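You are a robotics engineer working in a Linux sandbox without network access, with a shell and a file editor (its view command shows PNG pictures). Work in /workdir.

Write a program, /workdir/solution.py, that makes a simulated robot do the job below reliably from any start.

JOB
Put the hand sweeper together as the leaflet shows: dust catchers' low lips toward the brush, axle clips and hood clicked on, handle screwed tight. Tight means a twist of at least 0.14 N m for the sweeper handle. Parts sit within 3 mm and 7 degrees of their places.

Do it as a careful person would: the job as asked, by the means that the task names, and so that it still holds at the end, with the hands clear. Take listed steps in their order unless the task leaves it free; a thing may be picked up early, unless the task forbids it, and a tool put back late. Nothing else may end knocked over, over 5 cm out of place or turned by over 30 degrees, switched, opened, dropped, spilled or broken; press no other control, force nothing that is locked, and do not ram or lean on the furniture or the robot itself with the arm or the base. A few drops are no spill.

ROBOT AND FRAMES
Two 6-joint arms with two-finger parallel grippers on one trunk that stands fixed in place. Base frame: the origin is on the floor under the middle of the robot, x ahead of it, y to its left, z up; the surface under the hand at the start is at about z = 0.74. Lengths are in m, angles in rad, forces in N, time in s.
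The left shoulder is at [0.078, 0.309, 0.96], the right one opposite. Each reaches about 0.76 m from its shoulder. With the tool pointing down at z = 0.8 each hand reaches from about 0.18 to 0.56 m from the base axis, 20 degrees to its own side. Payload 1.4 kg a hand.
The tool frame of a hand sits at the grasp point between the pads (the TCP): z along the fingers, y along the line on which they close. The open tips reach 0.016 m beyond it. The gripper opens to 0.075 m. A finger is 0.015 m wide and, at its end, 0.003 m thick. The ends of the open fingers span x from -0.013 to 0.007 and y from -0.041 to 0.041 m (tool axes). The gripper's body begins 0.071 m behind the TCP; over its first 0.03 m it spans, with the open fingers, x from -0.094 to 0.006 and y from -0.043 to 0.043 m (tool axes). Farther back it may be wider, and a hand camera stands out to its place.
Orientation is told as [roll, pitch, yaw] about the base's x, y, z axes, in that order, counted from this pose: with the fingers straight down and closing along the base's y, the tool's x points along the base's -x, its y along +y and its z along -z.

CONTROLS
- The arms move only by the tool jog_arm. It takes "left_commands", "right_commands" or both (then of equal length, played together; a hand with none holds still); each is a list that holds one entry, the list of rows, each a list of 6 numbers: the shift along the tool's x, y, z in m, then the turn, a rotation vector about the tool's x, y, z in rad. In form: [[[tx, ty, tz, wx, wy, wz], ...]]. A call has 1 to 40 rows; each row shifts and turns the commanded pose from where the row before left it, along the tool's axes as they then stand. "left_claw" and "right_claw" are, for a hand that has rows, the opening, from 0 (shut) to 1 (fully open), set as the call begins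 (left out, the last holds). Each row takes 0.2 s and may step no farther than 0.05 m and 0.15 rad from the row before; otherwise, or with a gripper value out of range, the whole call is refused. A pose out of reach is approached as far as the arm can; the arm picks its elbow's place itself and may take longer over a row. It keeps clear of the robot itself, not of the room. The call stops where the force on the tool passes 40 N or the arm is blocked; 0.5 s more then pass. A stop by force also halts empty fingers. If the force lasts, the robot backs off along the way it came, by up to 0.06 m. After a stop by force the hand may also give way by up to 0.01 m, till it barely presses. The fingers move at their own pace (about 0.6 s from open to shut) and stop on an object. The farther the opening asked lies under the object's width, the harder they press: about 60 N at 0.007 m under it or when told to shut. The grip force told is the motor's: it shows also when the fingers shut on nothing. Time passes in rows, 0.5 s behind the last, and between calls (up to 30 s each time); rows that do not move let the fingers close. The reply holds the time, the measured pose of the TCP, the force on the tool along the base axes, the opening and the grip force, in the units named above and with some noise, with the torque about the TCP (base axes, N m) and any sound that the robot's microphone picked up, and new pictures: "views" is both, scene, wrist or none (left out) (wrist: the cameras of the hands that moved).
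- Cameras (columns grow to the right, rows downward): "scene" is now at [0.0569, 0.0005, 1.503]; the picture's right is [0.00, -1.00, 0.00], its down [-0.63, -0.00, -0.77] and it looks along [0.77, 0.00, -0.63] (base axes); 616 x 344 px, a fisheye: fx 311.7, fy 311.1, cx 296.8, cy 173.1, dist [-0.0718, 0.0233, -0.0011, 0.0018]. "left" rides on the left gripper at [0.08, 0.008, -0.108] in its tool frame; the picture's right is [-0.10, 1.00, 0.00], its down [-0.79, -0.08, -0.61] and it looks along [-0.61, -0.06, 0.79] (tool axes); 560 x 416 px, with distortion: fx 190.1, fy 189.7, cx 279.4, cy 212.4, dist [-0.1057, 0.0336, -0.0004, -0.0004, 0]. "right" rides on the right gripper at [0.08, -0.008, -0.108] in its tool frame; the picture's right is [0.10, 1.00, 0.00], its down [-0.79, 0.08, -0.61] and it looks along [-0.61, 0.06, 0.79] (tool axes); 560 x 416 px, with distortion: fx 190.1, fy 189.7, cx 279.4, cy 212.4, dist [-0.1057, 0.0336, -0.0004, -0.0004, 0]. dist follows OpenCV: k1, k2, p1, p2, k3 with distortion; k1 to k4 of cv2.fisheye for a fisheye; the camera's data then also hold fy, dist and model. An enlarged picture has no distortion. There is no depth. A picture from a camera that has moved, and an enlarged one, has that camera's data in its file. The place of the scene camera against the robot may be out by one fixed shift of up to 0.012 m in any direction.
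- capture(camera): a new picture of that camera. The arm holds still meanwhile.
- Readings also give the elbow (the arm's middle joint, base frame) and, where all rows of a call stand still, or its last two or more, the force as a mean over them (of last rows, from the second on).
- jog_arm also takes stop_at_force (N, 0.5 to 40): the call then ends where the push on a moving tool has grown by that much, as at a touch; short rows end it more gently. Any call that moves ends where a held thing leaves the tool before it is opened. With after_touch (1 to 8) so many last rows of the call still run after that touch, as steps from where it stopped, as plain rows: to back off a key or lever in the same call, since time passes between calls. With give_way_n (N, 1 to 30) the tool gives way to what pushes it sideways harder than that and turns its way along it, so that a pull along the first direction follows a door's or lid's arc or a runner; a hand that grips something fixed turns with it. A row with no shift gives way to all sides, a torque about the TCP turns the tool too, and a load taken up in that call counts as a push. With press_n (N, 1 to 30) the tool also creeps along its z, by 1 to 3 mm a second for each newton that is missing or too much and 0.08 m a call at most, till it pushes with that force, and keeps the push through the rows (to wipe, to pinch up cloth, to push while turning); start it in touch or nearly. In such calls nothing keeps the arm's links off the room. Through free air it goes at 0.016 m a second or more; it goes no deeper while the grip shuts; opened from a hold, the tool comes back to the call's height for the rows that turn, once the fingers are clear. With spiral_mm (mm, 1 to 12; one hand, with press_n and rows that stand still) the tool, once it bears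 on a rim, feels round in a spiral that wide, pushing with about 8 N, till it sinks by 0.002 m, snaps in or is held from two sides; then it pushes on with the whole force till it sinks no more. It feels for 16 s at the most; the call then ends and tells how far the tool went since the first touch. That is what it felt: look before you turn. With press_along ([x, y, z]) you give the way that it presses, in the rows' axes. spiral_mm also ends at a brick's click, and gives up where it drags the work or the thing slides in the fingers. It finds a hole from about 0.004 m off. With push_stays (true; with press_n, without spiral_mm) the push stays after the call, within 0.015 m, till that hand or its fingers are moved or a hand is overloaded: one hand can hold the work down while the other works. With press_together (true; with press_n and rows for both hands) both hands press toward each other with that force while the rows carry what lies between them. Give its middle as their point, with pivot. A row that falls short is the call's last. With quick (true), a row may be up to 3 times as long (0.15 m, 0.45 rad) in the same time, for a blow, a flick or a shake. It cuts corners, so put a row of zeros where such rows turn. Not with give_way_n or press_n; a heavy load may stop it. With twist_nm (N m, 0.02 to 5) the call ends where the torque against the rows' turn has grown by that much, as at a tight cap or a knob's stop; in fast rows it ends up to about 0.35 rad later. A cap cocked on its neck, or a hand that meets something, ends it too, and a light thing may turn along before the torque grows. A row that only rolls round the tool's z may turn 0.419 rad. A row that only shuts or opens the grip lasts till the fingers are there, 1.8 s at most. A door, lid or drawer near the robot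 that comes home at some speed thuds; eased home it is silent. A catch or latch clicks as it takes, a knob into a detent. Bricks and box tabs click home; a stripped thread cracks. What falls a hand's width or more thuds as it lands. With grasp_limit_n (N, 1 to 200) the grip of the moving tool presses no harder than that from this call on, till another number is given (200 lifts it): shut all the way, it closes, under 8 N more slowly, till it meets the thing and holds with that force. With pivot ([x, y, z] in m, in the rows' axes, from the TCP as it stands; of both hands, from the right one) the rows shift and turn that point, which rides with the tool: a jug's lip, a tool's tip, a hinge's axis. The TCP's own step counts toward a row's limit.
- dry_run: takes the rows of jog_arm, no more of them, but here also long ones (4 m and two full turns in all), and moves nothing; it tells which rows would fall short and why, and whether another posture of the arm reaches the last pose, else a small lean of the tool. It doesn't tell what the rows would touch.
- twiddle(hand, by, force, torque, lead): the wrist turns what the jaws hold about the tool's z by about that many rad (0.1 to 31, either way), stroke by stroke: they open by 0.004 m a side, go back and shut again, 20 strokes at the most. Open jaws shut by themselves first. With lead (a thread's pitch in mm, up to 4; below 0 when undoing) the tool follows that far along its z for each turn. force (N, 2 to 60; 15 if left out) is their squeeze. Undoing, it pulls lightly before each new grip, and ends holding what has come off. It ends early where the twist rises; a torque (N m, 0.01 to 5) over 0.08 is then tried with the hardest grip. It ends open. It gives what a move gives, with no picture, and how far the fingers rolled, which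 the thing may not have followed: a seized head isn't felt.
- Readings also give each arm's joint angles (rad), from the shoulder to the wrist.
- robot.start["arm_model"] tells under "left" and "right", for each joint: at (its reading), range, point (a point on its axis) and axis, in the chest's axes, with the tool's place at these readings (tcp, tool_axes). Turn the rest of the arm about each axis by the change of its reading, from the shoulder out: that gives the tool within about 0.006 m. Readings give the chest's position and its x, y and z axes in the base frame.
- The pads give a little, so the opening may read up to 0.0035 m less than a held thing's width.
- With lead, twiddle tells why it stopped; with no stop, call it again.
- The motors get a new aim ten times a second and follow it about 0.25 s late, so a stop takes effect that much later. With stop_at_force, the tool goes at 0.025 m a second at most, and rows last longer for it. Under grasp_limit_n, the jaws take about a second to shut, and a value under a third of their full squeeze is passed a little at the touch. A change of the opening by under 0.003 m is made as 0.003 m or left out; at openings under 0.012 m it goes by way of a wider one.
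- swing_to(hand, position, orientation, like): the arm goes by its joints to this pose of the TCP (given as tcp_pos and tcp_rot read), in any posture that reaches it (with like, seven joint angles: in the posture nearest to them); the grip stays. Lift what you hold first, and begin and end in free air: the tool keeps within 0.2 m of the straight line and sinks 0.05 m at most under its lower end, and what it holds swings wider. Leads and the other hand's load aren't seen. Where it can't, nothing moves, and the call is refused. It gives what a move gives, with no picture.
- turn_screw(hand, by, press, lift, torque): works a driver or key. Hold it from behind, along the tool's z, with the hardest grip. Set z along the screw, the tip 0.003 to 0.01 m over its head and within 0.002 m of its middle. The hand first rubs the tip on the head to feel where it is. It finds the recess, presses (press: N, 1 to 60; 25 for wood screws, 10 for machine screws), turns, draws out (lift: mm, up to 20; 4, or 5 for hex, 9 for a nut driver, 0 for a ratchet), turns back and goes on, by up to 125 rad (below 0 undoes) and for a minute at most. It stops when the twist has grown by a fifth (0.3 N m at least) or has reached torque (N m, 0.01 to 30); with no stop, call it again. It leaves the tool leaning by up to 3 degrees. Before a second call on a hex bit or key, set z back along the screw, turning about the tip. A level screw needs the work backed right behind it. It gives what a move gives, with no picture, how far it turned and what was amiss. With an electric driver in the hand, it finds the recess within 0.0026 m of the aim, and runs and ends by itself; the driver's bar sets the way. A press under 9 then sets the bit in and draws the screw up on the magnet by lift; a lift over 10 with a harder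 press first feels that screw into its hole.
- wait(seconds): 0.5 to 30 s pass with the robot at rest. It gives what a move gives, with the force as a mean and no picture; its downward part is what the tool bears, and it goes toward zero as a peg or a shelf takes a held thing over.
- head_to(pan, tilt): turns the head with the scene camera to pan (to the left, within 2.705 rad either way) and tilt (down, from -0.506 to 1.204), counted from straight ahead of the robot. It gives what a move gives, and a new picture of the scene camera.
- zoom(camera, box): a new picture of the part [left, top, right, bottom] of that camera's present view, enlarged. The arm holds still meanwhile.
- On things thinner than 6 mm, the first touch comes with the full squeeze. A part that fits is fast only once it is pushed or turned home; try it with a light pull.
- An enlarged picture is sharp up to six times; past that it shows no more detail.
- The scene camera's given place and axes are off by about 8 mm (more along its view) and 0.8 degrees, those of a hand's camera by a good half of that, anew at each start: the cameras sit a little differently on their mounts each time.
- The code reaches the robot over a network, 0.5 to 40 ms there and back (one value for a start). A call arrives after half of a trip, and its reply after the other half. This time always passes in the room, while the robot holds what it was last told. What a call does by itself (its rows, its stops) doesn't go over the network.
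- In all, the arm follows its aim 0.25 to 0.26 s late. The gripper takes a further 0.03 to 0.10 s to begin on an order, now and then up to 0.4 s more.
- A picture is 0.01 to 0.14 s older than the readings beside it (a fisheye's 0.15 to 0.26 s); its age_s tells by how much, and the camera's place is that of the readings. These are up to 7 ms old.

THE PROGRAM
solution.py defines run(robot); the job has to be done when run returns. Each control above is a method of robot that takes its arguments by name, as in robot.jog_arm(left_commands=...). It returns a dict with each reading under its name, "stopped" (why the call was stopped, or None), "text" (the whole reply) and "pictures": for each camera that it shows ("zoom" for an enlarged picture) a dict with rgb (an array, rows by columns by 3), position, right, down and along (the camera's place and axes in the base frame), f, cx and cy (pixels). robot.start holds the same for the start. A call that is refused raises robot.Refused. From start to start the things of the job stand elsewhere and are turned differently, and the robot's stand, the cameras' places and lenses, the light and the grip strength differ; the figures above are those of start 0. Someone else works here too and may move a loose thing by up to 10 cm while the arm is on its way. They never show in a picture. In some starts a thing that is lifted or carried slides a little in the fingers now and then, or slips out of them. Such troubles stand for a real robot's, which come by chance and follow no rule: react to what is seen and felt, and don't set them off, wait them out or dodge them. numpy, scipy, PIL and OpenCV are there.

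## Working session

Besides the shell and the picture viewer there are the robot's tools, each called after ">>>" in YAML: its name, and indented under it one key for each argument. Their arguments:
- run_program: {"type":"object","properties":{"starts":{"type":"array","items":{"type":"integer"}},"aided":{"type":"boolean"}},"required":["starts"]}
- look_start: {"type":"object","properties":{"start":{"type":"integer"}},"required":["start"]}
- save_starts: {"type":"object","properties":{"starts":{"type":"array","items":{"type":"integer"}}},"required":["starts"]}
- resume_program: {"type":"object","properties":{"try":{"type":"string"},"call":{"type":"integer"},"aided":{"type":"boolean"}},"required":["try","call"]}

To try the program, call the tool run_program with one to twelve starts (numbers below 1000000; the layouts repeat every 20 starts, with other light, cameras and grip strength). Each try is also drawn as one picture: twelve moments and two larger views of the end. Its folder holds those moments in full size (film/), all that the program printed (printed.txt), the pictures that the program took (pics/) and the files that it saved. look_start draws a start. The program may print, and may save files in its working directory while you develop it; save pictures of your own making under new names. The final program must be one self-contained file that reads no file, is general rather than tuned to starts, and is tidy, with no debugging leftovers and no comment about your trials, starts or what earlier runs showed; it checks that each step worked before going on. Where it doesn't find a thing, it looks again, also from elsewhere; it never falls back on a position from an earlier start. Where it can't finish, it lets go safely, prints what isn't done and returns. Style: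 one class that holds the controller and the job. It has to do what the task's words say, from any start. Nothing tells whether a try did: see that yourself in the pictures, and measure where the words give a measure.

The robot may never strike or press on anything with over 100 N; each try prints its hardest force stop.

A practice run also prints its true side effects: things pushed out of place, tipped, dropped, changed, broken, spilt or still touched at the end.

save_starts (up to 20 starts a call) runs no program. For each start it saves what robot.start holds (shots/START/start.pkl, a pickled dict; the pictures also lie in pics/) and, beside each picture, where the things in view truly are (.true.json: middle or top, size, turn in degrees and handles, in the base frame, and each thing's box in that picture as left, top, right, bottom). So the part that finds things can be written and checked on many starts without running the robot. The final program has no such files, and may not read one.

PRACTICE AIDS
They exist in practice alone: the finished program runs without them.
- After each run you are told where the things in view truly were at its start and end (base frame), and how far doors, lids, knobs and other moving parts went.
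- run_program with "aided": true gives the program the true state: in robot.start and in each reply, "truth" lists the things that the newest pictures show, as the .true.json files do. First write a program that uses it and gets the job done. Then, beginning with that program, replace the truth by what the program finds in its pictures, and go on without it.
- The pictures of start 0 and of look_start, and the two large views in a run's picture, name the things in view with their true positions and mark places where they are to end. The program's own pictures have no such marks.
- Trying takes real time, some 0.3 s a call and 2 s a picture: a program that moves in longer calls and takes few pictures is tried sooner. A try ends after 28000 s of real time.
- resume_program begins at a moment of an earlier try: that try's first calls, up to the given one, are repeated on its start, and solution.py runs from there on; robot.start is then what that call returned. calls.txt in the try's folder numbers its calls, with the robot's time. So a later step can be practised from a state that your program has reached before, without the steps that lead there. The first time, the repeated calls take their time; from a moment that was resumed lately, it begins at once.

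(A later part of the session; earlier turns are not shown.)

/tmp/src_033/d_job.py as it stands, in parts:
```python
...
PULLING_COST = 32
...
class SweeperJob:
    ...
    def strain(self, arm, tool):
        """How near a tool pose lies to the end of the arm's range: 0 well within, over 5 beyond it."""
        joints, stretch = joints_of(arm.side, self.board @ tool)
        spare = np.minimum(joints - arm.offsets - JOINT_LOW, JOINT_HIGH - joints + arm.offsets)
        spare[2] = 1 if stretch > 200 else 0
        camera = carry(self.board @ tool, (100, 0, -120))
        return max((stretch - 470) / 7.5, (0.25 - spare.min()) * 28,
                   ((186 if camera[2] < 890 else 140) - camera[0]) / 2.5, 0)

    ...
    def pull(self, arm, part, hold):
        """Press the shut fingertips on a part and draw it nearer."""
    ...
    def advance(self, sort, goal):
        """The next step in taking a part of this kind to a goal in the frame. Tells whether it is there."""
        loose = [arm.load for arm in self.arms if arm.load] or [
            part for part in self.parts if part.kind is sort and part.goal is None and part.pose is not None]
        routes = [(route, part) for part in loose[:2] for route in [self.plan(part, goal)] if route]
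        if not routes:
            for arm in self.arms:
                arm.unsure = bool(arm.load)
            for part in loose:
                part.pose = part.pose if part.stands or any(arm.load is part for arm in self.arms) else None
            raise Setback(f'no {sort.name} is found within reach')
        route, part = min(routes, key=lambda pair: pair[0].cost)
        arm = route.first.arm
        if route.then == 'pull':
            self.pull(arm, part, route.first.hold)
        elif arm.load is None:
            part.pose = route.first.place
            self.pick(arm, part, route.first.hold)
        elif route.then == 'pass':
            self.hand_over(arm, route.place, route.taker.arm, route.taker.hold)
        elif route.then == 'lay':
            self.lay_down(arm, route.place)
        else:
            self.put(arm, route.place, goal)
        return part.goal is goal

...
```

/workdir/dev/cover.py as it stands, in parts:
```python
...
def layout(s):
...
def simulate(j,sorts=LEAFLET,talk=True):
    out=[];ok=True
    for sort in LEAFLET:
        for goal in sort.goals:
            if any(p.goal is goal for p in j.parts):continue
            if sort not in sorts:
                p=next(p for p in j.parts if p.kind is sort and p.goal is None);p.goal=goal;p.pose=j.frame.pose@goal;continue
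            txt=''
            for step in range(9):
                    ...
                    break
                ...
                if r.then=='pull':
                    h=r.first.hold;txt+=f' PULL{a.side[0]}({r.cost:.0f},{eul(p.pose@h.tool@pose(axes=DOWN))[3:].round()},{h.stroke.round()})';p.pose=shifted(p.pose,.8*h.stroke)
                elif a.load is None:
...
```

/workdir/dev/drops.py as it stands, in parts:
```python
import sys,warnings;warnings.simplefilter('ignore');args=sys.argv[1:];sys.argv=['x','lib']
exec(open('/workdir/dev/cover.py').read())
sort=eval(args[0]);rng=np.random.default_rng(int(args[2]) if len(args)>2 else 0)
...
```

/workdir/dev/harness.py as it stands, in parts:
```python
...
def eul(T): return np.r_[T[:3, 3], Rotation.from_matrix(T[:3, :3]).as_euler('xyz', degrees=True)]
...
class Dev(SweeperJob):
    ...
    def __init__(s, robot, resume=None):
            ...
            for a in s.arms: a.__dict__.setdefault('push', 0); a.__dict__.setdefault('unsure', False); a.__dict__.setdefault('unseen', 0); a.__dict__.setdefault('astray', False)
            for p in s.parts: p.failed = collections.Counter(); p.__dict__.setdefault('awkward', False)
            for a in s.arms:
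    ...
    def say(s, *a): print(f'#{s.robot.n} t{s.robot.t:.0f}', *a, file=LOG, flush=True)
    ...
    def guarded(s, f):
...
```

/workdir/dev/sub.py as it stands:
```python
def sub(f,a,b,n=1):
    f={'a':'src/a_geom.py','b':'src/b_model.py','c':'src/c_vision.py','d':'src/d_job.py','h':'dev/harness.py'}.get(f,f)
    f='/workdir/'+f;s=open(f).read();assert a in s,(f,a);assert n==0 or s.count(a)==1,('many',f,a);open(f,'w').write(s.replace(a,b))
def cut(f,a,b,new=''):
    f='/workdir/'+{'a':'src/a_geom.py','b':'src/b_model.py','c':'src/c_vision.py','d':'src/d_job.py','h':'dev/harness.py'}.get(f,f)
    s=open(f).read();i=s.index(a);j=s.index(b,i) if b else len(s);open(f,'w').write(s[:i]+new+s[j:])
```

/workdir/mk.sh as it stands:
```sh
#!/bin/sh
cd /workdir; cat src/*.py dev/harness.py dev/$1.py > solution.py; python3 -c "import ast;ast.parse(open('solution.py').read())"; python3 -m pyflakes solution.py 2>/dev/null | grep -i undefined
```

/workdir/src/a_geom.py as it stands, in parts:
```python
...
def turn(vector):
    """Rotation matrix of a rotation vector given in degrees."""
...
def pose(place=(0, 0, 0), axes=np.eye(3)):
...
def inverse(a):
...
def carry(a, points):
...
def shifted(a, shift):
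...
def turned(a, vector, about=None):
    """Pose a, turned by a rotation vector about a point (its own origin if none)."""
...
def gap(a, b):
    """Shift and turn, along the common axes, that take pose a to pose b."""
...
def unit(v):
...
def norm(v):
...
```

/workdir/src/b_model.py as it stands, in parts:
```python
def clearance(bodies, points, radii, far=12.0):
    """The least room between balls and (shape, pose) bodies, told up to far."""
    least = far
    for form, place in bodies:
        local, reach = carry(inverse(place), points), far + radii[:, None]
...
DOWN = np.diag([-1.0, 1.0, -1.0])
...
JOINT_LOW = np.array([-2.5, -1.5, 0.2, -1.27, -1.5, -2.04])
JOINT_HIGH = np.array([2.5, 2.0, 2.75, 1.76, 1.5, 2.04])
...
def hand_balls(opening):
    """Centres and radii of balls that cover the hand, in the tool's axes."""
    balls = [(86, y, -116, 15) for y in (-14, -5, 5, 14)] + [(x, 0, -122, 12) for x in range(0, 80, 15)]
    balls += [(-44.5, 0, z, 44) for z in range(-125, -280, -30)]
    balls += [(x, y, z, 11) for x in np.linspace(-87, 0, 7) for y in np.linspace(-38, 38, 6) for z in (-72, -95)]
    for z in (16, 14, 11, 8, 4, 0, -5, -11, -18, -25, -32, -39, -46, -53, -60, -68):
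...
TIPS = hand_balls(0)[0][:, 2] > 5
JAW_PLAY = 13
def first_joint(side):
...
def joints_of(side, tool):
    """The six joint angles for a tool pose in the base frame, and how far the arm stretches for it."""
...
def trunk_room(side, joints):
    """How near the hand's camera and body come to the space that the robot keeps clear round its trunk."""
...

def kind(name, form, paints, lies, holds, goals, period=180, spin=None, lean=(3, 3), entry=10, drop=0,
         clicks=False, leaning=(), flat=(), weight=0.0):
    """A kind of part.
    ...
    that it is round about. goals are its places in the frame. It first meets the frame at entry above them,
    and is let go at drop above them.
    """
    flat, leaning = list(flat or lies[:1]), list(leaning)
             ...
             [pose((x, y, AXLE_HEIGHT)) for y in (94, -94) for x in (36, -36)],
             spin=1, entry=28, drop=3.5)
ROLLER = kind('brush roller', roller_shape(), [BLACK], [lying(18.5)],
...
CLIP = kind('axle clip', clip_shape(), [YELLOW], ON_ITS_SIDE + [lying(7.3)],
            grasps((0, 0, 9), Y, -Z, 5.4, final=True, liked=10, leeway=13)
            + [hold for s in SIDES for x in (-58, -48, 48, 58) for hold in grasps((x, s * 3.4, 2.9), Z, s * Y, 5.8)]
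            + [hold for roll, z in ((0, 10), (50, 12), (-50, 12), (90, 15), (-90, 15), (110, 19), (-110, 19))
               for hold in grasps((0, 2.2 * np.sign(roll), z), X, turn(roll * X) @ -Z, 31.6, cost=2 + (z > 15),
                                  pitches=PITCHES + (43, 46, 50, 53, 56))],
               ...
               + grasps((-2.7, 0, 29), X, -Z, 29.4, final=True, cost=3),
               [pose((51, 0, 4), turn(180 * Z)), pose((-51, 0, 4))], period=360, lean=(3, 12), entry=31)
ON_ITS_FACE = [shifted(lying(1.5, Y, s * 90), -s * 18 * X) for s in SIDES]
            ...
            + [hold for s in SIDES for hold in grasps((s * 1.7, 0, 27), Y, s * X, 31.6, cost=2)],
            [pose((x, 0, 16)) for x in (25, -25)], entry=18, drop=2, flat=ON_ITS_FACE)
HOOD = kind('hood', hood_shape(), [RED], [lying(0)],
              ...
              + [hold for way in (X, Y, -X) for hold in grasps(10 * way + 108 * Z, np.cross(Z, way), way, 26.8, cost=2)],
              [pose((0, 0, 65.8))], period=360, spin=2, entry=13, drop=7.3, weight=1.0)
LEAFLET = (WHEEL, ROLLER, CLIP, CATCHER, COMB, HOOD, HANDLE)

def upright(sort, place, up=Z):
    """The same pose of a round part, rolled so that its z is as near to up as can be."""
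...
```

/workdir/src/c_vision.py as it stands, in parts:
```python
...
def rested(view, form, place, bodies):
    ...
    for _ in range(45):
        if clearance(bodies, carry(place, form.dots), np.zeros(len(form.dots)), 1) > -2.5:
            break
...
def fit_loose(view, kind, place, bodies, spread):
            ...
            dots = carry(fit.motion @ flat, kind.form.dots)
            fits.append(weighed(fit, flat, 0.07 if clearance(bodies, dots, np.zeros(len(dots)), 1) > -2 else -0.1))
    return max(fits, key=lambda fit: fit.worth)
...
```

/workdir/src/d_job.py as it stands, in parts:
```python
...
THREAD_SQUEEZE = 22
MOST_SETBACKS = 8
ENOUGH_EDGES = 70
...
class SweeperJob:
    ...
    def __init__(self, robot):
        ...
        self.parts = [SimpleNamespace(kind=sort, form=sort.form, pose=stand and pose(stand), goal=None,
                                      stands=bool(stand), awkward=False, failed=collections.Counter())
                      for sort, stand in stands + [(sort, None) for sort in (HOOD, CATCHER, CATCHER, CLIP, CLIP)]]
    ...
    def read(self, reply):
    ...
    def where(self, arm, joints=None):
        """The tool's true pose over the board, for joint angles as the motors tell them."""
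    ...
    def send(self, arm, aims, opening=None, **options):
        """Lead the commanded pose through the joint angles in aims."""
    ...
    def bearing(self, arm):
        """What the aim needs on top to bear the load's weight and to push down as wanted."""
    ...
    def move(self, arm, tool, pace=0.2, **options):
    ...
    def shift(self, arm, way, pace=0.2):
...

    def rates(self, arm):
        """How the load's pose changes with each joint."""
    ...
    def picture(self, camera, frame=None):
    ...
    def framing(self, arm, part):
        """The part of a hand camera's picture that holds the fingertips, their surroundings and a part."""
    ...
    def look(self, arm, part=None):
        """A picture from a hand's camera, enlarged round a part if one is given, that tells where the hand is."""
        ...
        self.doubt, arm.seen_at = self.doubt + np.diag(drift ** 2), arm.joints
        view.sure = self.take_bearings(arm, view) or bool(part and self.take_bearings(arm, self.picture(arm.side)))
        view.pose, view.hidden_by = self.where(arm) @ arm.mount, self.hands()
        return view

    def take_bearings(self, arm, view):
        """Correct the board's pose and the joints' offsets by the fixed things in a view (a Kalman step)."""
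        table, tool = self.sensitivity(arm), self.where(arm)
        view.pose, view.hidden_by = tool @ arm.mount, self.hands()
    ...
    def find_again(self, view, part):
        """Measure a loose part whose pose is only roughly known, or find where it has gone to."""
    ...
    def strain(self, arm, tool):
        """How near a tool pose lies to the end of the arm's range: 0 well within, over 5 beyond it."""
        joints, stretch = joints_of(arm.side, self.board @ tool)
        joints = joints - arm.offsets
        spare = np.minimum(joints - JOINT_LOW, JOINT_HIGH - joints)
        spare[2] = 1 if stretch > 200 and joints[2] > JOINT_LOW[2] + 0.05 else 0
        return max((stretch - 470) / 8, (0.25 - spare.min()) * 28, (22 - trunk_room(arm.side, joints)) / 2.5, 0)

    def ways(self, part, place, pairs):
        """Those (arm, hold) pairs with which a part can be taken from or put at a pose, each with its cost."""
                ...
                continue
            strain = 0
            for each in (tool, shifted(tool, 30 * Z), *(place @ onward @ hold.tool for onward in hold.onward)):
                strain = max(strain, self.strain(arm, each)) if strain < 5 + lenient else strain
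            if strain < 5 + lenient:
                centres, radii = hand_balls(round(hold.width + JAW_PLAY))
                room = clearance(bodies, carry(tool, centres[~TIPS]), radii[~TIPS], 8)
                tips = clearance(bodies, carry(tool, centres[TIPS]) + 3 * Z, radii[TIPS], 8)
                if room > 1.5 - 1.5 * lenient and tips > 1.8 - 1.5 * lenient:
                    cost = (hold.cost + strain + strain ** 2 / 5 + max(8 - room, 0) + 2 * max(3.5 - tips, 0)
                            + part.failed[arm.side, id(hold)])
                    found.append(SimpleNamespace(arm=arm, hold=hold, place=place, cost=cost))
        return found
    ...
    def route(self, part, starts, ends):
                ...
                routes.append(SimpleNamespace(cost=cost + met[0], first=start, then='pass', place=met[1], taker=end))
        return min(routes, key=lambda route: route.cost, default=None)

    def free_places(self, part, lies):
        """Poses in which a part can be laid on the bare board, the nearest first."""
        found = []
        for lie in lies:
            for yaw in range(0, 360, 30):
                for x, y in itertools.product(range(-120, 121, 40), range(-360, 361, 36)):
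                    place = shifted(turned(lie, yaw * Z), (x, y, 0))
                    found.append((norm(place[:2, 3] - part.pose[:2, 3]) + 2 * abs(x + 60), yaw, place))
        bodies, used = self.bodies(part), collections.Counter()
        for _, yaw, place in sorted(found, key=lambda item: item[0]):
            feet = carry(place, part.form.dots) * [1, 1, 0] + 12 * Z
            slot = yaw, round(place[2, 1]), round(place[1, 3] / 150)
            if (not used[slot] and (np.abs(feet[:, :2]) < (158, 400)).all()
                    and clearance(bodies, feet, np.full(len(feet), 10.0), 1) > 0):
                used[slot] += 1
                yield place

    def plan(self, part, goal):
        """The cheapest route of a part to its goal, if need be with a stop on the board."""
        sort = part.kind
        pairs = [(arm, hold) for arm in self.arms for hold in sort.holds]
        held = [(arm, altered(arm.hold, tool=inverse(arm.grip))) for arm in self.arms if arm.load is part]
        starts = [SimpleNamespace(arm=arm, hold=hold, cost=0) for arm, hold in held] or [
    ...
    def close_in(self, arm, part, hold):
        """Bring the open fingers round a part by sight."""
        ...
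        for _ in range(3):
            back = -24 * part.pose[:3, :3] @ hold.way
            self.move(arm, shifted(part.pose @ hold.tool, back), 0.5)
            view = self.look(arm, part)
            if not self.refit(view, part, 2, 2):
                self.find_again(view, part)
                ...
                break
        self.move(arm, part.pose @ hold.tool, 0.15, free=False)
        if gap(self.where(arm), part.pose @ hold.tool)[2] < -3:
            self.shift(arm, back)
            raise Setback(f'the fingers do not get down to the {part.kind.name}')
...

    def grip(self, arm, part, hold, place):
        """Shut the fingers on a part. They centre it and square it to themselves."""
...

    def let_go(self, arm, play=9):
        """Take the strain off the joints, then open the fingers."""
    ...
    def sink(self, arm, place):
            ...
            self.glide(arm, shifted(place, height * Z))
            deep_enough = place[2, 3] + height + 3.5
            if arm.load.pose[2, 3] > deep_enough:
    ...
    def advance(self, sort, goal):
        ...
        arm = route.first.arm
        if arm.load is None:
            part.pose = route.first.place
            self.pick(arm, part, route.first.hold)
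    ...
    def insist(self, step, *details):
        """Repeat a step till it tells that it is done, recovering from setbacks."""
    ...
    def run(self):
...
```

```bash
cd /workdir; cat > /tmp/e.py <<'E'
exec(open('/workdir/dev/sub.py').read())
# wrist model
sub('b',"""    balls += [(-44.5, 0, z, 44) for z in range(-125, -280, -30)]
""","""    balls += [(-44.5, 0, -125, 46), (-44.5, 0, -166, 68), (-44.5, 0, -215, 50), (-44.5, 0, -260, 44)]
""")
# depth at which a part counts as down
sub('b',"""entry=10, drop=0,
         clicks""","""entry=10, drop=0,
         down=4.3, clicks""")
sub('b',"""    and is let go at drop above them.
""","""    counts as in once the arm reads less than down, and is let go at drop above them.
""")
sub('b',"spin=1, entry=28, drop=3.5)","spin=1, entry=28, drop=3.5, down=9)")
sub('b',"period=360, lean=(3, 12), entry=31)","period=360, lean=(3, 12), entry=31, down=6)")
sub('b',"entry=18, drop=2, flat","entry=18, drop=1.5, down=5.3, flat")
sub('b',"entry=13, drop=7.3, weight","entry=13, drop=7.3, down=10, weight")
sub('d',"deep_enough = place[2, 3] + height + 3.5","deep_enough = place[2, 3] + max(height + 3.5, sort.down)")
# settle
sub('d','''    def rates(self, arm):''','''    def settle(self, arm):
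        """Lead the joints that friction keeps a little off their goals somewhat harder."""
        for _ in range(2):
            if 1.5 < norm(gap(self.where(arm), self.where(arm, arm.goal))[:3]) < 8:
                miss = arm.goal - arm.joints
                lead = np.where(miss * arm.lead > 0, arm.lead + miss, np.where(miss > 0, arm.lags[1], arm.lags[0]))
                arm.lead = np.where(np.abs(miss) > 0.002, lead, arm.lead)
                self.send(arm, [arm.goal + arm.lead + self.bearing(arm)])

    def rates(self, arm):''')
sub('d',"""        self.move(arm, part.pose @ hold.tool, 0.15, free=False)
        if gap""","""        self.move(arm, part.pose @ hold.tool, 0.15, free=False)
        self.settle(arm)
        if gap""")
sub('d',"""            self.move(arm, shifted(part.pose @ hold.tool, back), 0.5)
            view""","""            self.move(arm, shifted(part.pose @ hold.tool, back), 0.5)
            self.settle(arm)
            view""")
# look again if the arm was still moving
sub('d',"""        view.sure = self.take_bearings(arm, view) or bool(part and self.take_bearings(arm, self.picture(arm.side)))
""","""        view.sure = self.take_bearings(arm, view)
        if part and not view.sure:
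            whole = self.look(arm)
            if norm(gap(view.told, whole.told)) > 0.7:  # The arm was still swaying.
                view = self.picture(arm.side, self.framing(arm, part))
            view.sure = whole.sure
""")
sub('d',"(stretch - 470) / 8,","(stretch - 470) / 7.5,")
sub('d',"""            for each in (tool, shifted(tool, 30 * Z), *(place @ onward @ hold.tool for onward in hold.onward)):
""","""            before = shifted(tool, -HOVER * place[:3, :3] @ hold.way)
            for each in (tool, before, shifted(tool, 30 * Z), *(place @ step @ hold.tool for step in hold.onward)):
""")
sub('d',"back = -24 * part.pose[:3, :3] @ hold.way","back = -HOVER * part.pose[:3, :3] @ hold.way")
sub('d',"MOST_SETBACKS = 8","HOVER = 24\nHARD_PICK = 11\nMOST_SETBACKS = 8")
sub('d','''    def plan(self, part, goal):''','''    def strokes(self, part):
        """Strokes of a fingertip that would draw a part nearer, the most useful first, with their costs."""
        dots, bodies, found = carry(part.pose, part.form.dots), self.bodies(part), []
        pairs = [(arm, hold) for arm in self.arms for hold in part.kind.holds]
        for yaw, share in itertools.product(range(-60, 61, 30), (0.1, 0.5, 0.9)):
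            way = turn(yaw * Z) @ -X
            across = dots @ np.cross(Z, way)
            off = np.abs(across - across.min() - share * np.ptp(across))
            touch = dots[np.argmin(dots @ way + 3 * off)]
            place, length = part.pose, 0
            while length < 60 and clearance(bodies, carry(place, part.form.dots) + 5 * Z, 0, 1) > -3:
                place, length = pushed(part.form, place, touch + length * way, 5 * way), length + 5
            if length >= 20:
                cost = min([grasp.cost for grasp in self.ways(part, place, pairs)], default=20)
                found.append((cost + gap(part.pose, place)[0] / 15, touch, way, length, place))
        return sorted(found, key=lambda stroke: stroke[0])

    def way_to_pull(self, part):
        """The best route for hooking the shut fingertips behind a part and drawing it nearer, or None."""
        centres, radii = hand_balls(0)
        routes = []
        for cost, touch, way, length, place in self.strokes(part)[:4]:
            pairs = []
            for arm, aside, tilt, roll in itertools.product(self.arms, (-25, 0, 25), (15, 25, 35, 42), (-50, 0, 50)):
                out = touch - carry(inverse(self.board), first_joint(arm.side))
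                axes = turn((math.degrees(math.atan2(out[1], out[0])) + aside) * Z) @ turn(-tilt * Y) @ turn(roll * Z)
                tips = centres[TIPS] @ (axes @ DOWN).T
                tool, run_up = pose([*touch[:2], 3] - tips[tips[:, 2].argmin()], axes @ DOWN), 0
                while clearance([(part.form, part.pose)], carry(tool, centres), radii, 4) < 3.5 and run_up < 40:
                    tool, run_up = shifted(tool, -3 * way), run_up + 3
                stroke = (length + run_up - 4) * way
                pairs.append((arm, SimpleNamespace(
                    tool=inverse(part.pose) @ tool, way=-part.pose[2, :3], width=-JAW_PLAY, stroke=stroke,
                    cost=run_up / 4 + abs(roll) / 50, onward=[pose(stroke @ part.pose[:3, :3])])))
            for hook in self.ways(part, part.pose, pairs):
                end = shifted(part.pose @ hook.hold.tool, hook.hold.stroke)
                if clearance(self.bodies(part), carry(end, centres), radii, 3) > 2:
                    routes.append(SimpleNamespace(cost=30 + cost + hook.cost, first=hook, then='pull', place=place))
        return min(routes, key=lambda route: route.cost, default=None)

    def plan(self, part, goal):''')
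sub('d',"""        return min(routes, key=lambda route: route.cost, default=None)

    # ------------------------------------------------------------ handling""","""        route = min(routes, key=lambda route: route.cost, default=None)
        if not (held or part.stands or route and (route.first.cost < HARD_PICK or part.pulls > 1)):
            route = self.way_to_pull(part) or route
        return route

    # ------------------------------------------------------------ handling""")
sub('d',"awkward=False, failed","awkward=False, pulls=0, failed")
sub('d','''    def grip(self, arm, part, hold, place):''','''    def pull(self, arm, part, hold, place):
        """Hook the shut fingertips behind a part and draw it to about this place."""
        part.pulls += 1
        self.close_in(arm, part, hold)
        self.shift(arm, hold.stroke, 0.15)
        part.pose = place
        self.shift(arm, 45 * Z - 12 * unit(hold.stroke))
        self.find_again(self.look(arm, part), part)

    def grip(self, arm, part, hold, place):''')
sub('d',"""        if arm.load is None:
            part.pose = route""","""        if route.then == 'pull':
            self.pull(arm, part, route.first.hold, route.place)
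        elif arm.load is None:
            part.pose = route""")
sub('b','''def upright(sort''','''def pushed(form, place, touch, step):
    """The pose of a body on a flat top after a point of it has been pushed along by a small step."""
    middle = carry(place, form.middle)
    spread = np.linalg.norm((carry(place, form.dots) - middle)[:, :2], axis=1).mean()
    lever = np.cross(Z, touch - middle) / spread
    slide = np.linalg.solve(np.eye(3) + np.outer(lever, lever), step)
    return shifted(turned(place, Z * math.degrees(lever @ slide / spread), middle), slide)


def upright(sort''')
for f in 'ab':
    try:sub(f,"""    least = far
""","""    least, radii = far, np.broadcast_to(radii, len(points))
""")
    except AssertionError:pass
sub('c',"np.zeros(len(form.dots)), 1)","0, 1)");sub('c',"np.zeros(len(dots)), 1)","0, 1)");sub('d',"np.full(len(feet), 10.0), 1)","10, 1)")
sub('h',"p.__dict__.setdefault('awkward', False)","p.__dict__.setdefault('awkward', False); p.__dict__.setdefault('pulls', 0)")
sub('h',"    def let_go(","""    def pull(s, arm, part, hold, place):
        s.say('PULL', arm.side, part.kind.name, eul(part.pose), 'tool', eul(part.pose @ hold.tool @ pose(axes=DOWN)), hold.stroke, 'to', eul(place))
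        return super().pull(arm, part, hold, place)
    def let_go(""")
sub('dev/cover.py',"p.pose=shifted(p.pose,.8*h.stroke)","p.pose=r.place;p.pulls+=1;txt+=f'{eul(p.pose).round()}'")
sub('dev/cover.py',"[3:].round()},{h.stroke",".round()},{h.stroke")
E
python3 /tmp/e.py; timeout 550 python3 dev/cover.py "[2,8,18]" "[CLIP]"
```

```text
2 clip l31.6(17) lay l5.4(1) | clip r31.6(35) lay r5.8(12)>l5.4 93s
8 clip PULLr(31,[ 107. -269.   20.   -0.  -35.   -6.],[-56. -32.   0.])[  46. -306.    6.  -55.   -0.  139.] r31.6(24) lay l5.4(0) | clip PULLr(39,[ 143. -174.   19.   35.  -25.  -31.],[-68.   0.   0.])[ 110. -124.    5.   96.   -0.   45.] r5.8(17)>l5.4 151s
18 clip r31.6(17) lay l5.4(1) | clip r31.6(34)>l5.4 57s
```

```bash
cd /workdir; cat > /tmp/e.py <<'E'
exec(open('/workdir/dev/sub.py').read())
cut('d',"        joints, stretch = joints_of(arm.side, self.board @ tool)\n        joints = joints - arm.offsets","    def ways(",'''        tool = self.board @ tool
        joints, stretch = joints_of(arm.side, tool)
        joints = joints - arm.offsets
        spare = np.minimum(joints - JOINT_LOW, JOINT_HIGH - joints)
        spare[2] = 1 if stretch > 200 and joints[2] > JOINT_LOW[2] + 0.05 else 0
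        strain = max((stretch - 470) / 7.5, (0.25 - spare.min()) * 28, 0)
        return max(strain, (22 - trunk_room(arm.side, joints)) / 2.5) if tool[0, 3] < 420 and strain < 6 else strain

''')
sub('d',"""            before = shifted(tool, -HOVER * place[:3, :3] @ hold.way)
            for each in (tool, before, shifted(tool, 30 * Z), *(place @ step @ hold.tool for step in hold.onward)):
                strain = max(strain, self.strain(arm, each)) if strain < 5 + lenient else strain
            if strain < 5 + lenient:
""","""            if strain < 5 + lenient:
                nearby = [shifted(tool, -HOVER * place[:3, :3] @ hold.way), shifted(tool, 30 * Z)]
                nearby += [place @ step @ hold.tool for step in hold.onward]
                strain = max(strain, *(self.strain(arm, each) for each in nearby))
            if strain < 5 + lenient:
""")
sub('d',"            strain = 0\n            if strain <","            strain = self.strain(arm, tool)\n            if strain <")
sub('d',"found.append(SimpleNamespace(arm=arm, hold=hold, place=place, cost=cost))","found.append(SimpleNamespace(arm=arm, hold=hold, place=place, cost=cost, strain=strain))")
sub('d',"route.first.cost < HARD_PICK or","route.first.strain < FAR_PICK or")
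sub('d',"HARD_PICK = 11","FAR_PICK = 3.3")
E
python3 /tmp/e.py; cat > /tmp/c.py <<'E'
import sys;sys.argv=['x','lib']
exec(open('/workdir/dev/cover.py').read())
import cProfile,pstats
j=layout(18)
cProfile.run('print(simulate(j,[CLIP]))','/tmp/prof');pstats.Stats('/tmp/prof').sort_stats('cumtime').print_stats(16)
E
python3 /tmp/c.py | cut -c1-190 | grep -v "^$" | head -26
```

```text
(True, 'clip r31.6(17) lay l5.4(1) | clip r31.6(34)>l5.4')
Tue Dec 29 05:02:35 2026    /tmp/prof
         11181835 function calls (11180301 primitive calls) in 64.115 seconds
   Ordered by: cumulative time
   List reduced from 280 to 16 due to restriction <16>
   ncalls  tottime  percall  cumtime  percall filename:lineno(function)
        1    0.000    0.000   64.115   64.115 {built-in method builtins.exec}
        1    0.000    0.000   64.115   64.115 <string>:1(<module>)
        1    0.001    0.001   64.115   64.115 <string>:7(simulate)
        9    0.001    0.000   64.114    7.124 <string>:137(plan)
        9    0.018    0.002   64.103    7.123 <string>:546(plan)
    17400   23.224    0.001   54.756    0.003 <string>:1(clearance)
      221    1.141    0.005   42.419    0.192 <string>:489(free_places)
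      674    0.786    0.001   14.552    0.022 <string>:433(ways)
        3    0.166    0.055   10.329    3.443 <string>:523(way_to_pull)
   865083    8.757    0.000    8.757    0.000 {method 'reduce' of 'numpy.ufunc' objects}
        3    0.026    0.009    8.147    2.716 <string>:506(strokes)
   193896    2.674    0.000    5.334    0.000 <string>:33(inverse)
   218443    3.750    0.000    3.900    0.000 <string>:37(carry)
    27163    0.458    0.000    3.459    0.000 <string>:423(strain)
   271084    1.229    0.000    3.453    0.000 <string>:27(pose)
```

```bash
cd /workdir; cat > /tmp/e.py <<'E'
exec(open('/workdir/dev/sub.py').read())
cut('d',"    def free_places(","    def strokes(",'''    def free_places(self, part, lies):
        """Poses in which a part can be laid on the bare board, the nearest first."""
        taken, used, found = np.zeros((1200, 600), np.uint8), collections.Counter(), []
        for form, place in self.bodies(part):
            for corners in (carry(place, hull) for hull in form.hulls):
                if corners[:, 2].max() > 2:
                    cv2.fillConvexPoly(taken, cv2.convexHull((corners[:, :2] + (300, 600)).astype(np.int32)), 1)
        taken = cv2.dilate(taken, cv2.getStructuringElement(cv2.MORPH_ELLIPSE, (19, 19)))
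        for lie, yaw in itertools.product(lies, range(0, 360, 30)):
            lie = turned(lie, yaw * Z)
            outline = carry(lie, part.form.dots)[:, :2].astype(int)
            for x, y in itertools.product(range(-120, 121, 40), range(-360, 361, 36)):
                feet = outline + (x, y)
                if (np.abs(feet) < (158, 400)).all() and not taken[feet[:, 1] + 600, feet[:, 0] + 300].any():
                    found.append((norm((x, y) - part.pose[:2, 3]) + 2 * abs(x + 60), yaw, shifted(lie, (x, y, 0))))
        for _, yaw, place in sorted(found, key=lambda item: item[0]):
            slot = yaw, round(place[2, 1]), round(place[1, 3] / 150)
            used[slot] += 1
            if used[slot] == 1:
                yield place

''')
E
python3 /tmp/e.py; cat > /tmp/c.py <<'E'
import sys;sys.argv=['x','lib']
exec(open('/workdir/dev/cover.py').read())
j=layout(18)
t=time.time();print(simulate(j,[CLIP]),time.time()-t)
j=layout(18)
cl=[p for p in j.parts if p.kind is CLIP];p=max(cl,key=lambda p:p.pose[0,3])
for q in cl:
    if q is not p:q.pose=j.frame.pose@CLIP.goals[0]
for s in j.strokes(p):print(round(s[0],1),s[1].round(),s[2].round(2),s[3],eul(s[4]).round())
r=j.way_to_pull(p);print(r and (r.cost,eul(p.pose@r.first.hold.tool@pose(axes=DOWN))))
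print([(round(w.cost,1),round(w.strain,1)) for w in j.ways(p,p.pose,[(a,h) for a in j.arms for h in CLIP.holds])])
E
python3 /tmp/c.py
```

```text
(True, 'clip r31.6(17) lay l5.4(1) | clip r31.6(34)>l5.4') 14.99868369102478
3.4 [ 177. -190.    5.] [-1.  0.  0.] 60 [  93. -196.    5.   97.    0.  104.]
6.3 [ 166. -175.    6.] [-0.5  -0.87  0.  ] 60 [ 129. -248.    5.   97.    0.  116.]
7.7 [ 176. -182.   -0.] [-0.87 -0.5   0.  ] 60 [ 102. -226.    5.   97.    0.  105.]
10.1 [ 151. -138.    5.] [-1.  0.  0.] 60 [ 126. -182.    5.   97.    0.  135.]
12.1 [ 151. -138.    5.] [-0.87  0.5   0.  ] 45 [ 133. -167.    5.   97.    0.  118.]
12.3 [ 177. -190.    5.] [-0.5   0.87  0.  ] 40 [ 136. -167.    5.   97.    0.  119.]
14.9 [ 151. -136.    7.] [-0.87 -0.5   0.  ] 60 [ 140. -208.    5.   97.    0.  140.]
17.8 [ 179. -205.   -0.] [-0.87  0.5   0.  ] 40 [ 120. -170.    5.   97.    0.   92.]
18.2 [ 161. -202.    9.] [-0.5   0.87  0.  ] 60 [ 127. -139.    5.   97.    0.   77.]
18.6 [ 167. -247.    5.] [-0.87 -0.5   0.  ] 60 [ 132. -223.    5.   97.    0.   67.]
18.6 [ 167. -247.    5.] [-1.  0.  0.] 60 [ 132. -196.    5.   97.    0.   58.]
18.8 [ 180. -205.    5.] [-0.5  -0.87  0.  ] 60 [ 135. -231.    5.   97.    0.   62.]
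19.2 [ 167. -250.    7.] [-0.87  0.5   0.  ] 60 [ 142. -166.    5.   97.    0.   58.]
19.8 [ 168. -260.   -0.] [-0.5   0.87  0.  ] 60 [ 150. -140.    5.   97.    0.   76.]
20.3 [ 150. -132.    5.] [-0.5  -0.87  0.  ] 60 [ 158. -233.    5.   97.    0.  133.]
None
[(16.2, 4.8)]
```

```bash
cd /workdir; cat > /tmp/e.py <<'E'
exec(open('/workdir/dev/sub.py').read())
sub('d',"""        for cost, touch, way, length, place in self.strokes(part)[:4]:
            pairs = []
""","""        for cost, touch, way, length, place in self.strokes(part):
            if any(route.cost < PULLING_COST + cost + 4 for route in routes):
                break
            pairs = []
""")
sub('d',"cost=30 + cost + hook.cost, first=hook, then='pull', place=place))","cost=PULLING_COST + cost + hook.cost, first=hook, then='pull',\n                                                  place=place))")
sub('d',"FAR_PICK = 3.3","FAR_PICK = 3.3\nPULLING_COST = 30")
sub('d',"(15, 25, 35, 42), (-50, 0, 50))","(20, 32, 42, 50), (-60, 0, 60))")
E
python3 /tmp/e.py;  (timeout 550 python3 dev/cover.py "[2,8]" "[CLIP]" & timeout 550 python3 dev/cover.py "[18,14,9]" "[CLIP]"; wait)
```

```text
18 clip r31.6(17) lay l5.4(1) | clip PULLr(43,[ 177. -193.   17.  -46.  -23.  117.],[-65.   0.   0.])[  93. -196.    5.   97.    0.  104.] r31.6(25)>l5.4 29s
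2 clip l31.6(17) lay l5.4(1) | clip PULLr(33,[ 159. -238.   17.  -46.  -23.   88.],[-71.   0.   0.])[  90. -238.    5.  -96.   -0.  104.] r31.6(24)>l5.4 32s
14 clip r31.6(12)>l5.4 | clip l31.6(18) lay l5.4(1) 16s
9 clip PULLr(32,[ 151. -249.   19.    0.  -42.   -5.],[-34.  59.   0.])[ 106. -166.    5.   96.    0.   54.] r5.8(11)>l5.4 | clip r5.4(11) 32s
8 clip PULLr(33,[ 114. -277.   20.   -0.  -32.   -7.],[-74.   0.   0.])[  37. -276.    6.  -55.   -0.  150.] r31.6(33) lay r5.8(10)>l5.4 | clip PULLr(39,[ 143. -175.   18.   38.  -20.  -40.],[-68.   0.   0.])[ 110. -124.    5.   96.   -0.   45.] r5.8(17)>l5.4 79s
```

```bash
cd /workdir; cat > /tmp/e.py <<'E'
exec(open('/workdir/dev/sub.py').read())
sub('d',"FAR_PICK = 3.3","FAR_PICK = 493")
sub('d',"cost=cost, strain=strain))","cost=cost))")
sub('d',"""        if not (held or part.stands or route and (route.first.strain < FAR_PICK or part.pulls > 1)):
            route = self.way_to_pull(part) or route
        return route
""","""        if held or part.stands:
            return route
        if route:
            stretch = joints_of(route.first.arm.side, self.board @ route.first.place @ route.first.hold.tool)[1]
            if stretch < FAR_PICK or part.pulls > 1:
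                return route
        return self.way_to_pull(part) or route
""")
E
python3 /tmp/e.py; cat > dev/t3.py <<'E'
def run(robot):
    j=Dev(robot)
    def f():
        j.insist(j.get_ready)
        for g in CLIP.goals:j.insist(j.advance,CLIP,g)
        print('clips done')
    j.guarded(f)
E
./mk.sh t3
```

```text
(no output)
```

>>> run_program:
  starts: [22,28,38,48,58,29]
  aided: true

```text
start 22: the program ran to its end; ended at 390 s after 158 calls; force stops 0; side effects: none; picture: runs/045_start22/film.png
truly, at the start (base frame, m): brush roller middle [0.402, -0.117, 0.769], turned 0.0 degrees; sweeper wheel middle [0.411, 0.238, 0.769], turned 0.0 degrees; sweeper wheel middle [0.412, 0.178, 0.769], turned 0.0 degrees; sweeper wheel middle [0.412, 0.118, 0.769], turned 0.0 degrees; sweeper wheel middle [0.412, 0.058, 0.769], turned 0.0 degrees; brush comb middle [0.467, -0.117, 0.769], turned -90.0 degrees; brush comb middle [0.507, -0.117, 0.769], turned -90.0 degrees; dust catcher middle [0.4, 0.423, 0.772], turned -90.0 degrees; dust catcher middle [0.472, 0.423, 0.772], turned -90.0 degrees; axle clip middle [0.566, -0.064, 0.759], turned -24.0 degrees; axle clip middle [0.661, -0.092, 0.753], turned -168.0 degrees; sweeper hood middle [0.594, 0.423, 0.777], turned -90.0 degrees; sweeper handle middle [0.647, -0.217, 0.82], turned -90.0 degrees; sweeper work board middle [0.522, 0.148, 0.756], turned -90.0 degrees; sweeper frame middle [0.562, 0.148, 0.766], turned -90.0 degrees
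truly, at the end (base frame, m): brush roller middle [0.402, -0.117, 0.769], turned 0.0 degrees; sweeper wheel middle [0.411, 0.238, 0.769], turned 0.0 degrees; sweeper wheel middle [0.412, 0.178, 0.769], turned 0.0 degrees; sweeper wheel middle [0.412, 0.118, 0.769], turned 0.0 degrees; sweeper wheel middle [0.412, 0.058, 0.769], turned 0.0 degrees; brush comb middle [0.467, -0.117, 0.769], turned -90.0 degrees; brush comb middle [0.507, -0.117, 0.769], turned -90.0 degrees; dust catcher middle [0.4, 0.423, 0.772], turned -90.0 degrees; dust catcher middle [0.472, 0.423, 0.772], turned -90.0 degrees; axle clip middle [0.562, 0.23, 0.788], turned -90.0 degrees; axle clip middle [0.562, 0.068, 0.788], turned -90.0 degrees; sweeper hood middle [0.594, 0.423, 0.777], turned -90.0 degrees; sweeper handle middle [0.647, -0.217, 0.82], turned -90.0 degrees; sweeper frame middle [0.562, 0.149, 0.766], turned -90.0 degrees; sweeper work board middle [0.522, 0.148, 0.756], turned -90.0 degrees; staff t-shirt middle [0.818, 0.255, 0.786], its own corners (two of the hem, then the upper outer ends) [[0.721, 0.296, 0.742], [0.752, 0.279, 0.741], [0.721, 0.215, 0.771], [0.723, 0.229, 0.744]], the middle of its top edge [0.877, 0.233, 0.819], 12% lying open
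clips done

start 28: the program ran to its end; ended at 297 s after 135 calls; force stops 0; side effects: none; picture: runs/045_start28/film.png
truly, at the start (base frame, m): brush roller middle [0.352, -0.117, 0.769], turned 0.0 degrees; sweeper wheel middle [0.361, 0.238, 0.769], turned 0.0 degrees; sweeper wheel middle [0.362, 0.178, 0.769], turned 0.0 degrees; sweeper wheel middle [0.362, 0.118, 0.769], turned 0.0 degrees; sweeper wheel middle [0.362, 0.058, 0.769], turned 0.0 degrees; brush comb middle [0.417, -0.117, 0.769], turned -90.0 degrees; brush comb middle [0.457, -0.117, 0.769], turned -90.0 degrees; dust catcher middle [0.322, 0.378, 0.772], turned -104.0 degrees; dust catcher middle [0.415, 0.454, 0.772], turned 92.0 degrees; axle clip middle [0.564, -0.134, 0.759], turned 45.0 degrees; axle clip middle [0.619, 0.034, 0.753], turned -8.0 degrees; sweeper hood middle [0.544, 0.423, 0.777], turned -90.0 degrees; sweeper handle middle [0.597, -0.217, 0.82], turned -90.0 degrees; sweeper work board middle [0.472, 0.148, 0.756], turned -90.0 degrees; sweeper frame middle [0.512, 0.148, 0.766], turned -90.0 degrees
truly, at the end (base frame, m): brush roller middle [0.352, -0.117, 0.769], turned 0.0 degrees; sweeper wheel middle [0.361, 0.238, 0.769], turned 0.0 degrees; sweeper wheel middle [0.362, 0.178, 0.769], turned 0.0 degrees; sweeper wheel middle [0.362, 0.118, 0.769], turned 0.0 degrees; sweeper wheel middle [0.362, 0.058, 0.769], turned 0.0 degrees; brush comb middle [0.417, -0.117, 0.769], turned -90.0 degrees; brush comb middle [0.457, -0.117, 0.769], turned -90.0 degrees; dust catcher middle [0.322, 0.378, 0.772], turned -104.0 degrees; dust catcher middle [0.415, 0.454, 0.772], turned 92.0 degrees; axle clip middle [0.512, 0.229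, 0.788], turned 90.0 degrees; axle clip middle [0.512, 0.067, 0.788], turned -90.0 degrees; sweeper hood middle [0.544, 0.423, 0.777], turned -90.0 degrees; sweeper handle middle [0.597, -0.217, 0.82], turned -90.0 degrees; sweeper frame middle [0.512, 0.148, 0.766], turned -90.0 degrees; sweeper work board middle [0.472, 0.148, 0.756], turned -90.0 degrees; hand sweeper leaflet middle [0.791, -0.108, 0.873], turned -99.0 degrees
clips done

start 38: the program ran to its end; ended at 335 s after 149 calls; force stops 0; side effects: none; picture: runs/045_start38/film.png
truly, at the start (base frame, m): brush roller middle [0.402, -0.117, 0.769], turned 0.0 degrees; sweeper wheel middle [0.411, 0.238, 0.769], turned 0.0 degrees; sweeper wheel middle [0.412, 0.178, 0.769], turned 0.0 degrees; sweeper wheel middle [0.412, 0.118, 0.769], turned 0.0 degrees; sweeper wheel middle [0.412, 0.058, 0.769], turned 0.0 degrees; brush comb middle [0.467, -0.117, 0.769], turned -90.0 degrees; brush comb middle [0.507, -0.117, 0.769], turned -90.0 degrees; dust catcher middle [0.374, 0.493, 0.772], turned -108.0 degrees; dust catcher middle [0.472, 0.423, 0.772], turned -90.0 degrees; axle clip middle [0.684, -0.043, 0.752], turned 8.0 degrees; axle clip middle [0.607, -0.097, 0.768], turned 0.0 degrees; sweeper hood middle [0.594, 0.423, 0.777], turned -90.0 degrees; sweeper handle middle [0.647, -0.217, 0.82], turned -90.0 degrees; sweeper work board middle [0.522, 0.148, 0.756], turned -90.0 degrees; sweeper frame middle [0.562, 0.148, 0.766], turned -90.0 degrees
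truly, at the end (base frame, m): brush roller middle [0.402, -0.117, 0.769], turned 0.0 degrees; sweeper wheel middle [0.411, 0.238, 0.769], turned 0.0 degrees; sweeper wheel middle [0.412, 0.178, 0.769], turned 0.0 degrees; sweeper wheel middle [0.412, 0.118, 0.769], turned 0.0 degrees; sweeper wheel middle [0.412, 0.058, 0.769], turned 0.0 degrees; brush comb middle [0.467, -0.117, 0.769], turned -90.0 degrees; brush comb middle [0.507, -0.117, 0.769], turned -90.0 degrees; dust catcher middle [0.374, 0.493, 0.772], turned -108.0 degrees; dust catcher middle [0.472, 0.423, 0.772], turned -90.0 degrees; axle clip middle [0.562, 0.067, 0.788], turned -90.0 degrees; axle clip middle [0.562, 0.229, 0.788], turned 90.0 degrees; sweeper hood middle [0.594, 0.423, 0.777], turned -90.0 degrees; sweeper handle middle [0.647, -0.217, 0.82], turned -90.0 degrees; sweeper frame middle [0.562, 0.148, 0.766], turned -90.0 degrees; sweeper work board middle [0.522, 0.148, 0.756], turned -90.0 degrees; staff t-shirt middle [0.818, 0.255, 0.786], its own corners (two of the hem, then the upper outer ends) [[0.721, 0.296, 0.742], [0.752, 0.279, 0.741], [0.721, 0.215, 0.771], [0.723, 0.229, 0.744]], the middle of its top edge [0.877, 0.233, 0.819], 12% lying open
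clips done

start 48: the program ran to its end; ended at 289 s after 127 calls; force stops 0; side effects: none; picture: runs/045_start48/film.png
truly, at the start (base frame, m): brush roller middle [0.352, -0.117, 0.769], turned 0.0 degrees; sweeper wheel middle [0.362, 0.238, 0.769], turned 0.0 degrees; sweeper wheel middle [0.362, 0.178, 0.769], turned 0.0 degrees; sweeper wheel middle [0.362, 0.118, 0.769], turned 0.0 degrees; sweeper wheel middle [0.362, 0.058, 0.769], turned 0.0 degrees; brush comb middle [0.417, -0.117, 0.769], turned -90.0 degrees; brush comb middle [0.457, -0.117, 0.769], turned -90.0 degrees; dust catcher middle [0.322, 0.378, 0.772], turned -104.0 degrees; dust catcher middle [0.415, 0.454, 0.772], turned 92.0 degrees; axle clip middle [0.564, -0.134, 0.759], turned 45.0 degrees; axle clip middle [0.619, 0.034, 0.753], turned -8.0 degrees; sweeper hood middle [0.544, 0.423, 0.777], turned -90.0 degrees; sweeper handle middle [0.597, -0.217, 0.82], turned -90.0 degrees; sweeper work board middle [0.472, 0.148, 0.756], turned -90.0 degrees; sweeper frame middle [0.512, 0.148, 0.766], turned -90.0 degrees
truly, at the end (base frame, m): brush roller middle [0.352, -0.117, 0.769], turned 0.0 degrees; sweeper wheel middle [0.362, 0.238, 0.769], turned 0.0 degrees; sweeper wheel middle [0.362, 0.178, 0.769], turned 0.0 degrees; sweeper wheel middle [0.362, 0.118, 0.769], turned 0.0 degrees; sweeper wheel middle [0.362, 0.058, 0.769], turned 0.0 degrees; brush comb middle [0.417, -0.117, 0.769], turned -90.0 degrees; brush comb middle [0.457, -0.117, 0.769], turned -90.0 degrees; dust catcher middle [0.322, 0.378, 0.772], turned -105.0 degrees; dust catcher middle [0.415, 0.454, 0.772], turned 92.0 degrees; axle clip middle [0.512, 0.229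, 0.788], turned 90.0 degrees; axle clip middle [0.512, 0.067, 0.788], turned -90.0 degrees; sweeper hood middle [0.544, 0.423, 0.777], turned -90.0 degrees; sweeper handle middle [0.597, -0.217, 0.82], turned -90.0 degrees; sweeper frame middle [0.512, 0.148, 0.766], turned -90.0 degrees; sweeper work board middle [0.472, 0.148, 0.756], turned -90.0 degrees; hand sweeper leaflet middle [0.791, -0.108, 0.873], turned -99.0 degrees
clips done

start 58: the program ran to its end; ended at 336 s after 145 calls; force stops 0; side effects: none; picture: runs/045_start58/film.png
truly, at the start (base frame, m): brush roller middle [0.402, -0.117, 0.769], turned 0.0 degrees; sweeper wheel middle [0.411, 0.238, 0.769], turned 0.0 degrees; sweeper wheel middle [0.412, 0.178, 0.769], turned 0.0 degrees; sweeper wheel middle [0.412, 0.118, 0.769], turned 0.0 degrees; sweeper wheel middle [0.412, 0.058, 0.769], turned 0.0 degrees; brush comb middle [0.467, -0.117, 0.769], turned -90.0 degrees; brush comb middle [0.507, -0.117, 0.769], turned -90.0 degrees; dust catcher middle [0.374, 0.493, 0.772], turned -108.0 degrees; dust catcher middle [0.472, 0.423, 0.772], turned -90.0 degrees; axle clip middle [0.684, -0.043, 0.752], turned 8.0 degrees; axle clip middle [0.607, -0.097, 0.768], turned 0.0 degrees; sweeper hood middle [0.594, 0.423, 0.777], turned -90.0 degrees; sweeper handle middle [0.647, -0.217, 0.82], turned -90.0 degrees; sweeper work board middle [0.522, 0.148, 0.756], turned -90.0 degrees; sweeper frame middle [0.562, 0.148, 0.766], turned -90.0 degrees
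truly, at the end (base frame, m): brush roller middle [0.402, -0.117, 0.769], turned 0.0 degrees; sweeper wheel middle [0.411, 0.238, 0.769], turned 0.0 degrees; sweeper wheel middle [0.411, 0.178, 0.769], turned 0.0 degrees; sweeper wheel middle [0.411, 0.118, 0.769], turned 0.0 degrees; sweeper wheel middle [0.412, 0.058, 0.769], turned 0.0 degrees; brush comb middle [0.467, -0.117, 0.769], turned -90.0 degrees; brush comb middle [0.507, -0.117, 0.769], turned -90.0 degrees; dust catcher middle [0.374, 0.493, 0.772], turned -108.0 degrees; dust catcher middle [0.472, 0.423, 0.772], turned -90.0 degrees; axle clip middle [0.561, 0.067, 0.788], turned -90.0 degrees; axle clip middle [0.561, 0.229, 0.788], turned 90.0 degrees; sweeper hood middle [0.594, 0.423, 0.777], turned -90.0 degrees; sweeper handle middle [0.647, -0.217, 0.82], turned -90.0 degrees; sweeper frame middle [0.561, 0.148, 0.766], turned -90.0 degrees; sweeper work board middle [0.522, 0.148, 0.756], turned -90.0 degrees; staff t-shirt middle [0.818, 0.255, 0.786], its own corners (two of the hem, then the upper outer ends) [[0.721, 0.296, 0.742], [0.752, 0.279, 0.741], [0.721, 0.215, 0.771], [0.723, 0.229, 0.744]], the middle of its top edge [0.877, 0.233, 0.819], 12% lying open
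clips done

start 29: the program ran to its end; ended at 262 s after 98 calls; force stops 0; side effects: none; picture: runs/045_start29/film.png
truly, at the start (base frame, m): brush roller middle [0.352, -0.117, 0.769], turned 0.0 degrees; sweeper wheel middle [0.361, 0.238, 0.769], turned 0.0 degrees; sweeper wheel middle [0.362, 0.178, 0.769], turned 0.0 degrees; sweeper wheel middle [0.362, 0.118, 0.769], turned 0.0 degrees; sweeper wheel middle [0.362, 0.058, 0.769], turned 0.0 degrees; brush comb middle [0.417, -0.117, 0.769], turned -90.0 degrees; brush comb middle [0.457, -0.117, 0.769], turned -90.0 degrees; dust catcher middle [0.326, 0.475, 0.772], turned -75.0 degrees; dust catcher middle [0.422, 0.423, 0.772], turned -90.0 degrees; axle clip middle [0.507, -0.097, 0.768], turned 0.0 degrees; axle clip middle [0.615, -0.076, 0.753], turned -33.0 degrees; sweeper hood middle [0.544, 0.423, 0.777], turned -90.0 degrees; sweeper handle middle [0.597, -0.217, 0.82], turned -90.0 degrees; sweeper work board middle [0.472, 0.148, 0.756], turned -90.0 degrees; sweeper frame middle [0.512, 0.148, 0.766], turned -90.0 degrees
truly, at the end (base frame, m): brush roller middle [0.352, -0.117, 0.769], turned 0.0 degrees; sweeper wheel middle [0.361, 0.238, 0.769], turned 0.0 degrees; sweeper wheel middle [0.361, 0.178, 0.769], turned 0.0 degrees; sweeper wheel middle [0.361, 0.118, 0.769], turned 0.0 degrees; sweeper wheel middle [0.362, 0.058, 0.769], turned 0.0 degrees; brush comb middle [0.417, -0.117, 0.769], turned -90.0 degrees; brush comb middle [0.457, -0.117, 0.769], turned -90.0 degrees; dust catcher middle [0.326, 0.475, 0.772], turned -75.0 degrees; dust catcher middle [0.422, 0.423, 0.772], turned -90.0 degrees; axle clip middle [0.512, 0.067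, 0.788], turned -90.0 degrees; axle clip middle [0.512, 0.229, 0.788], turned -90.0 degrees; sweeper hood middle [0.544, 0.423, 0.777], turned -90.0 degrees; sweeper handle middle [0.597, -0.217, 0.82], turned -90.0 degrees; sweeper frame middle [0.512, 0.148, 0.766], turned -90.0 degrees; sweeper work board middle [0.472, 0.148, 0.756], turned -90.0 degrees; staff t-shirt middle [0.768, 0.255, 0.786], its own corners (two of the hem, then the upper outer ends) [[0.671, 0.296, 0.742], [0.702, 0.279, 0.741], [0.671, 0.215, 0.771], [0.673, 0.229, 0.744]], the middle of its top edge [0.827, 0.233, 0.819], 12% lying open
clips done
```

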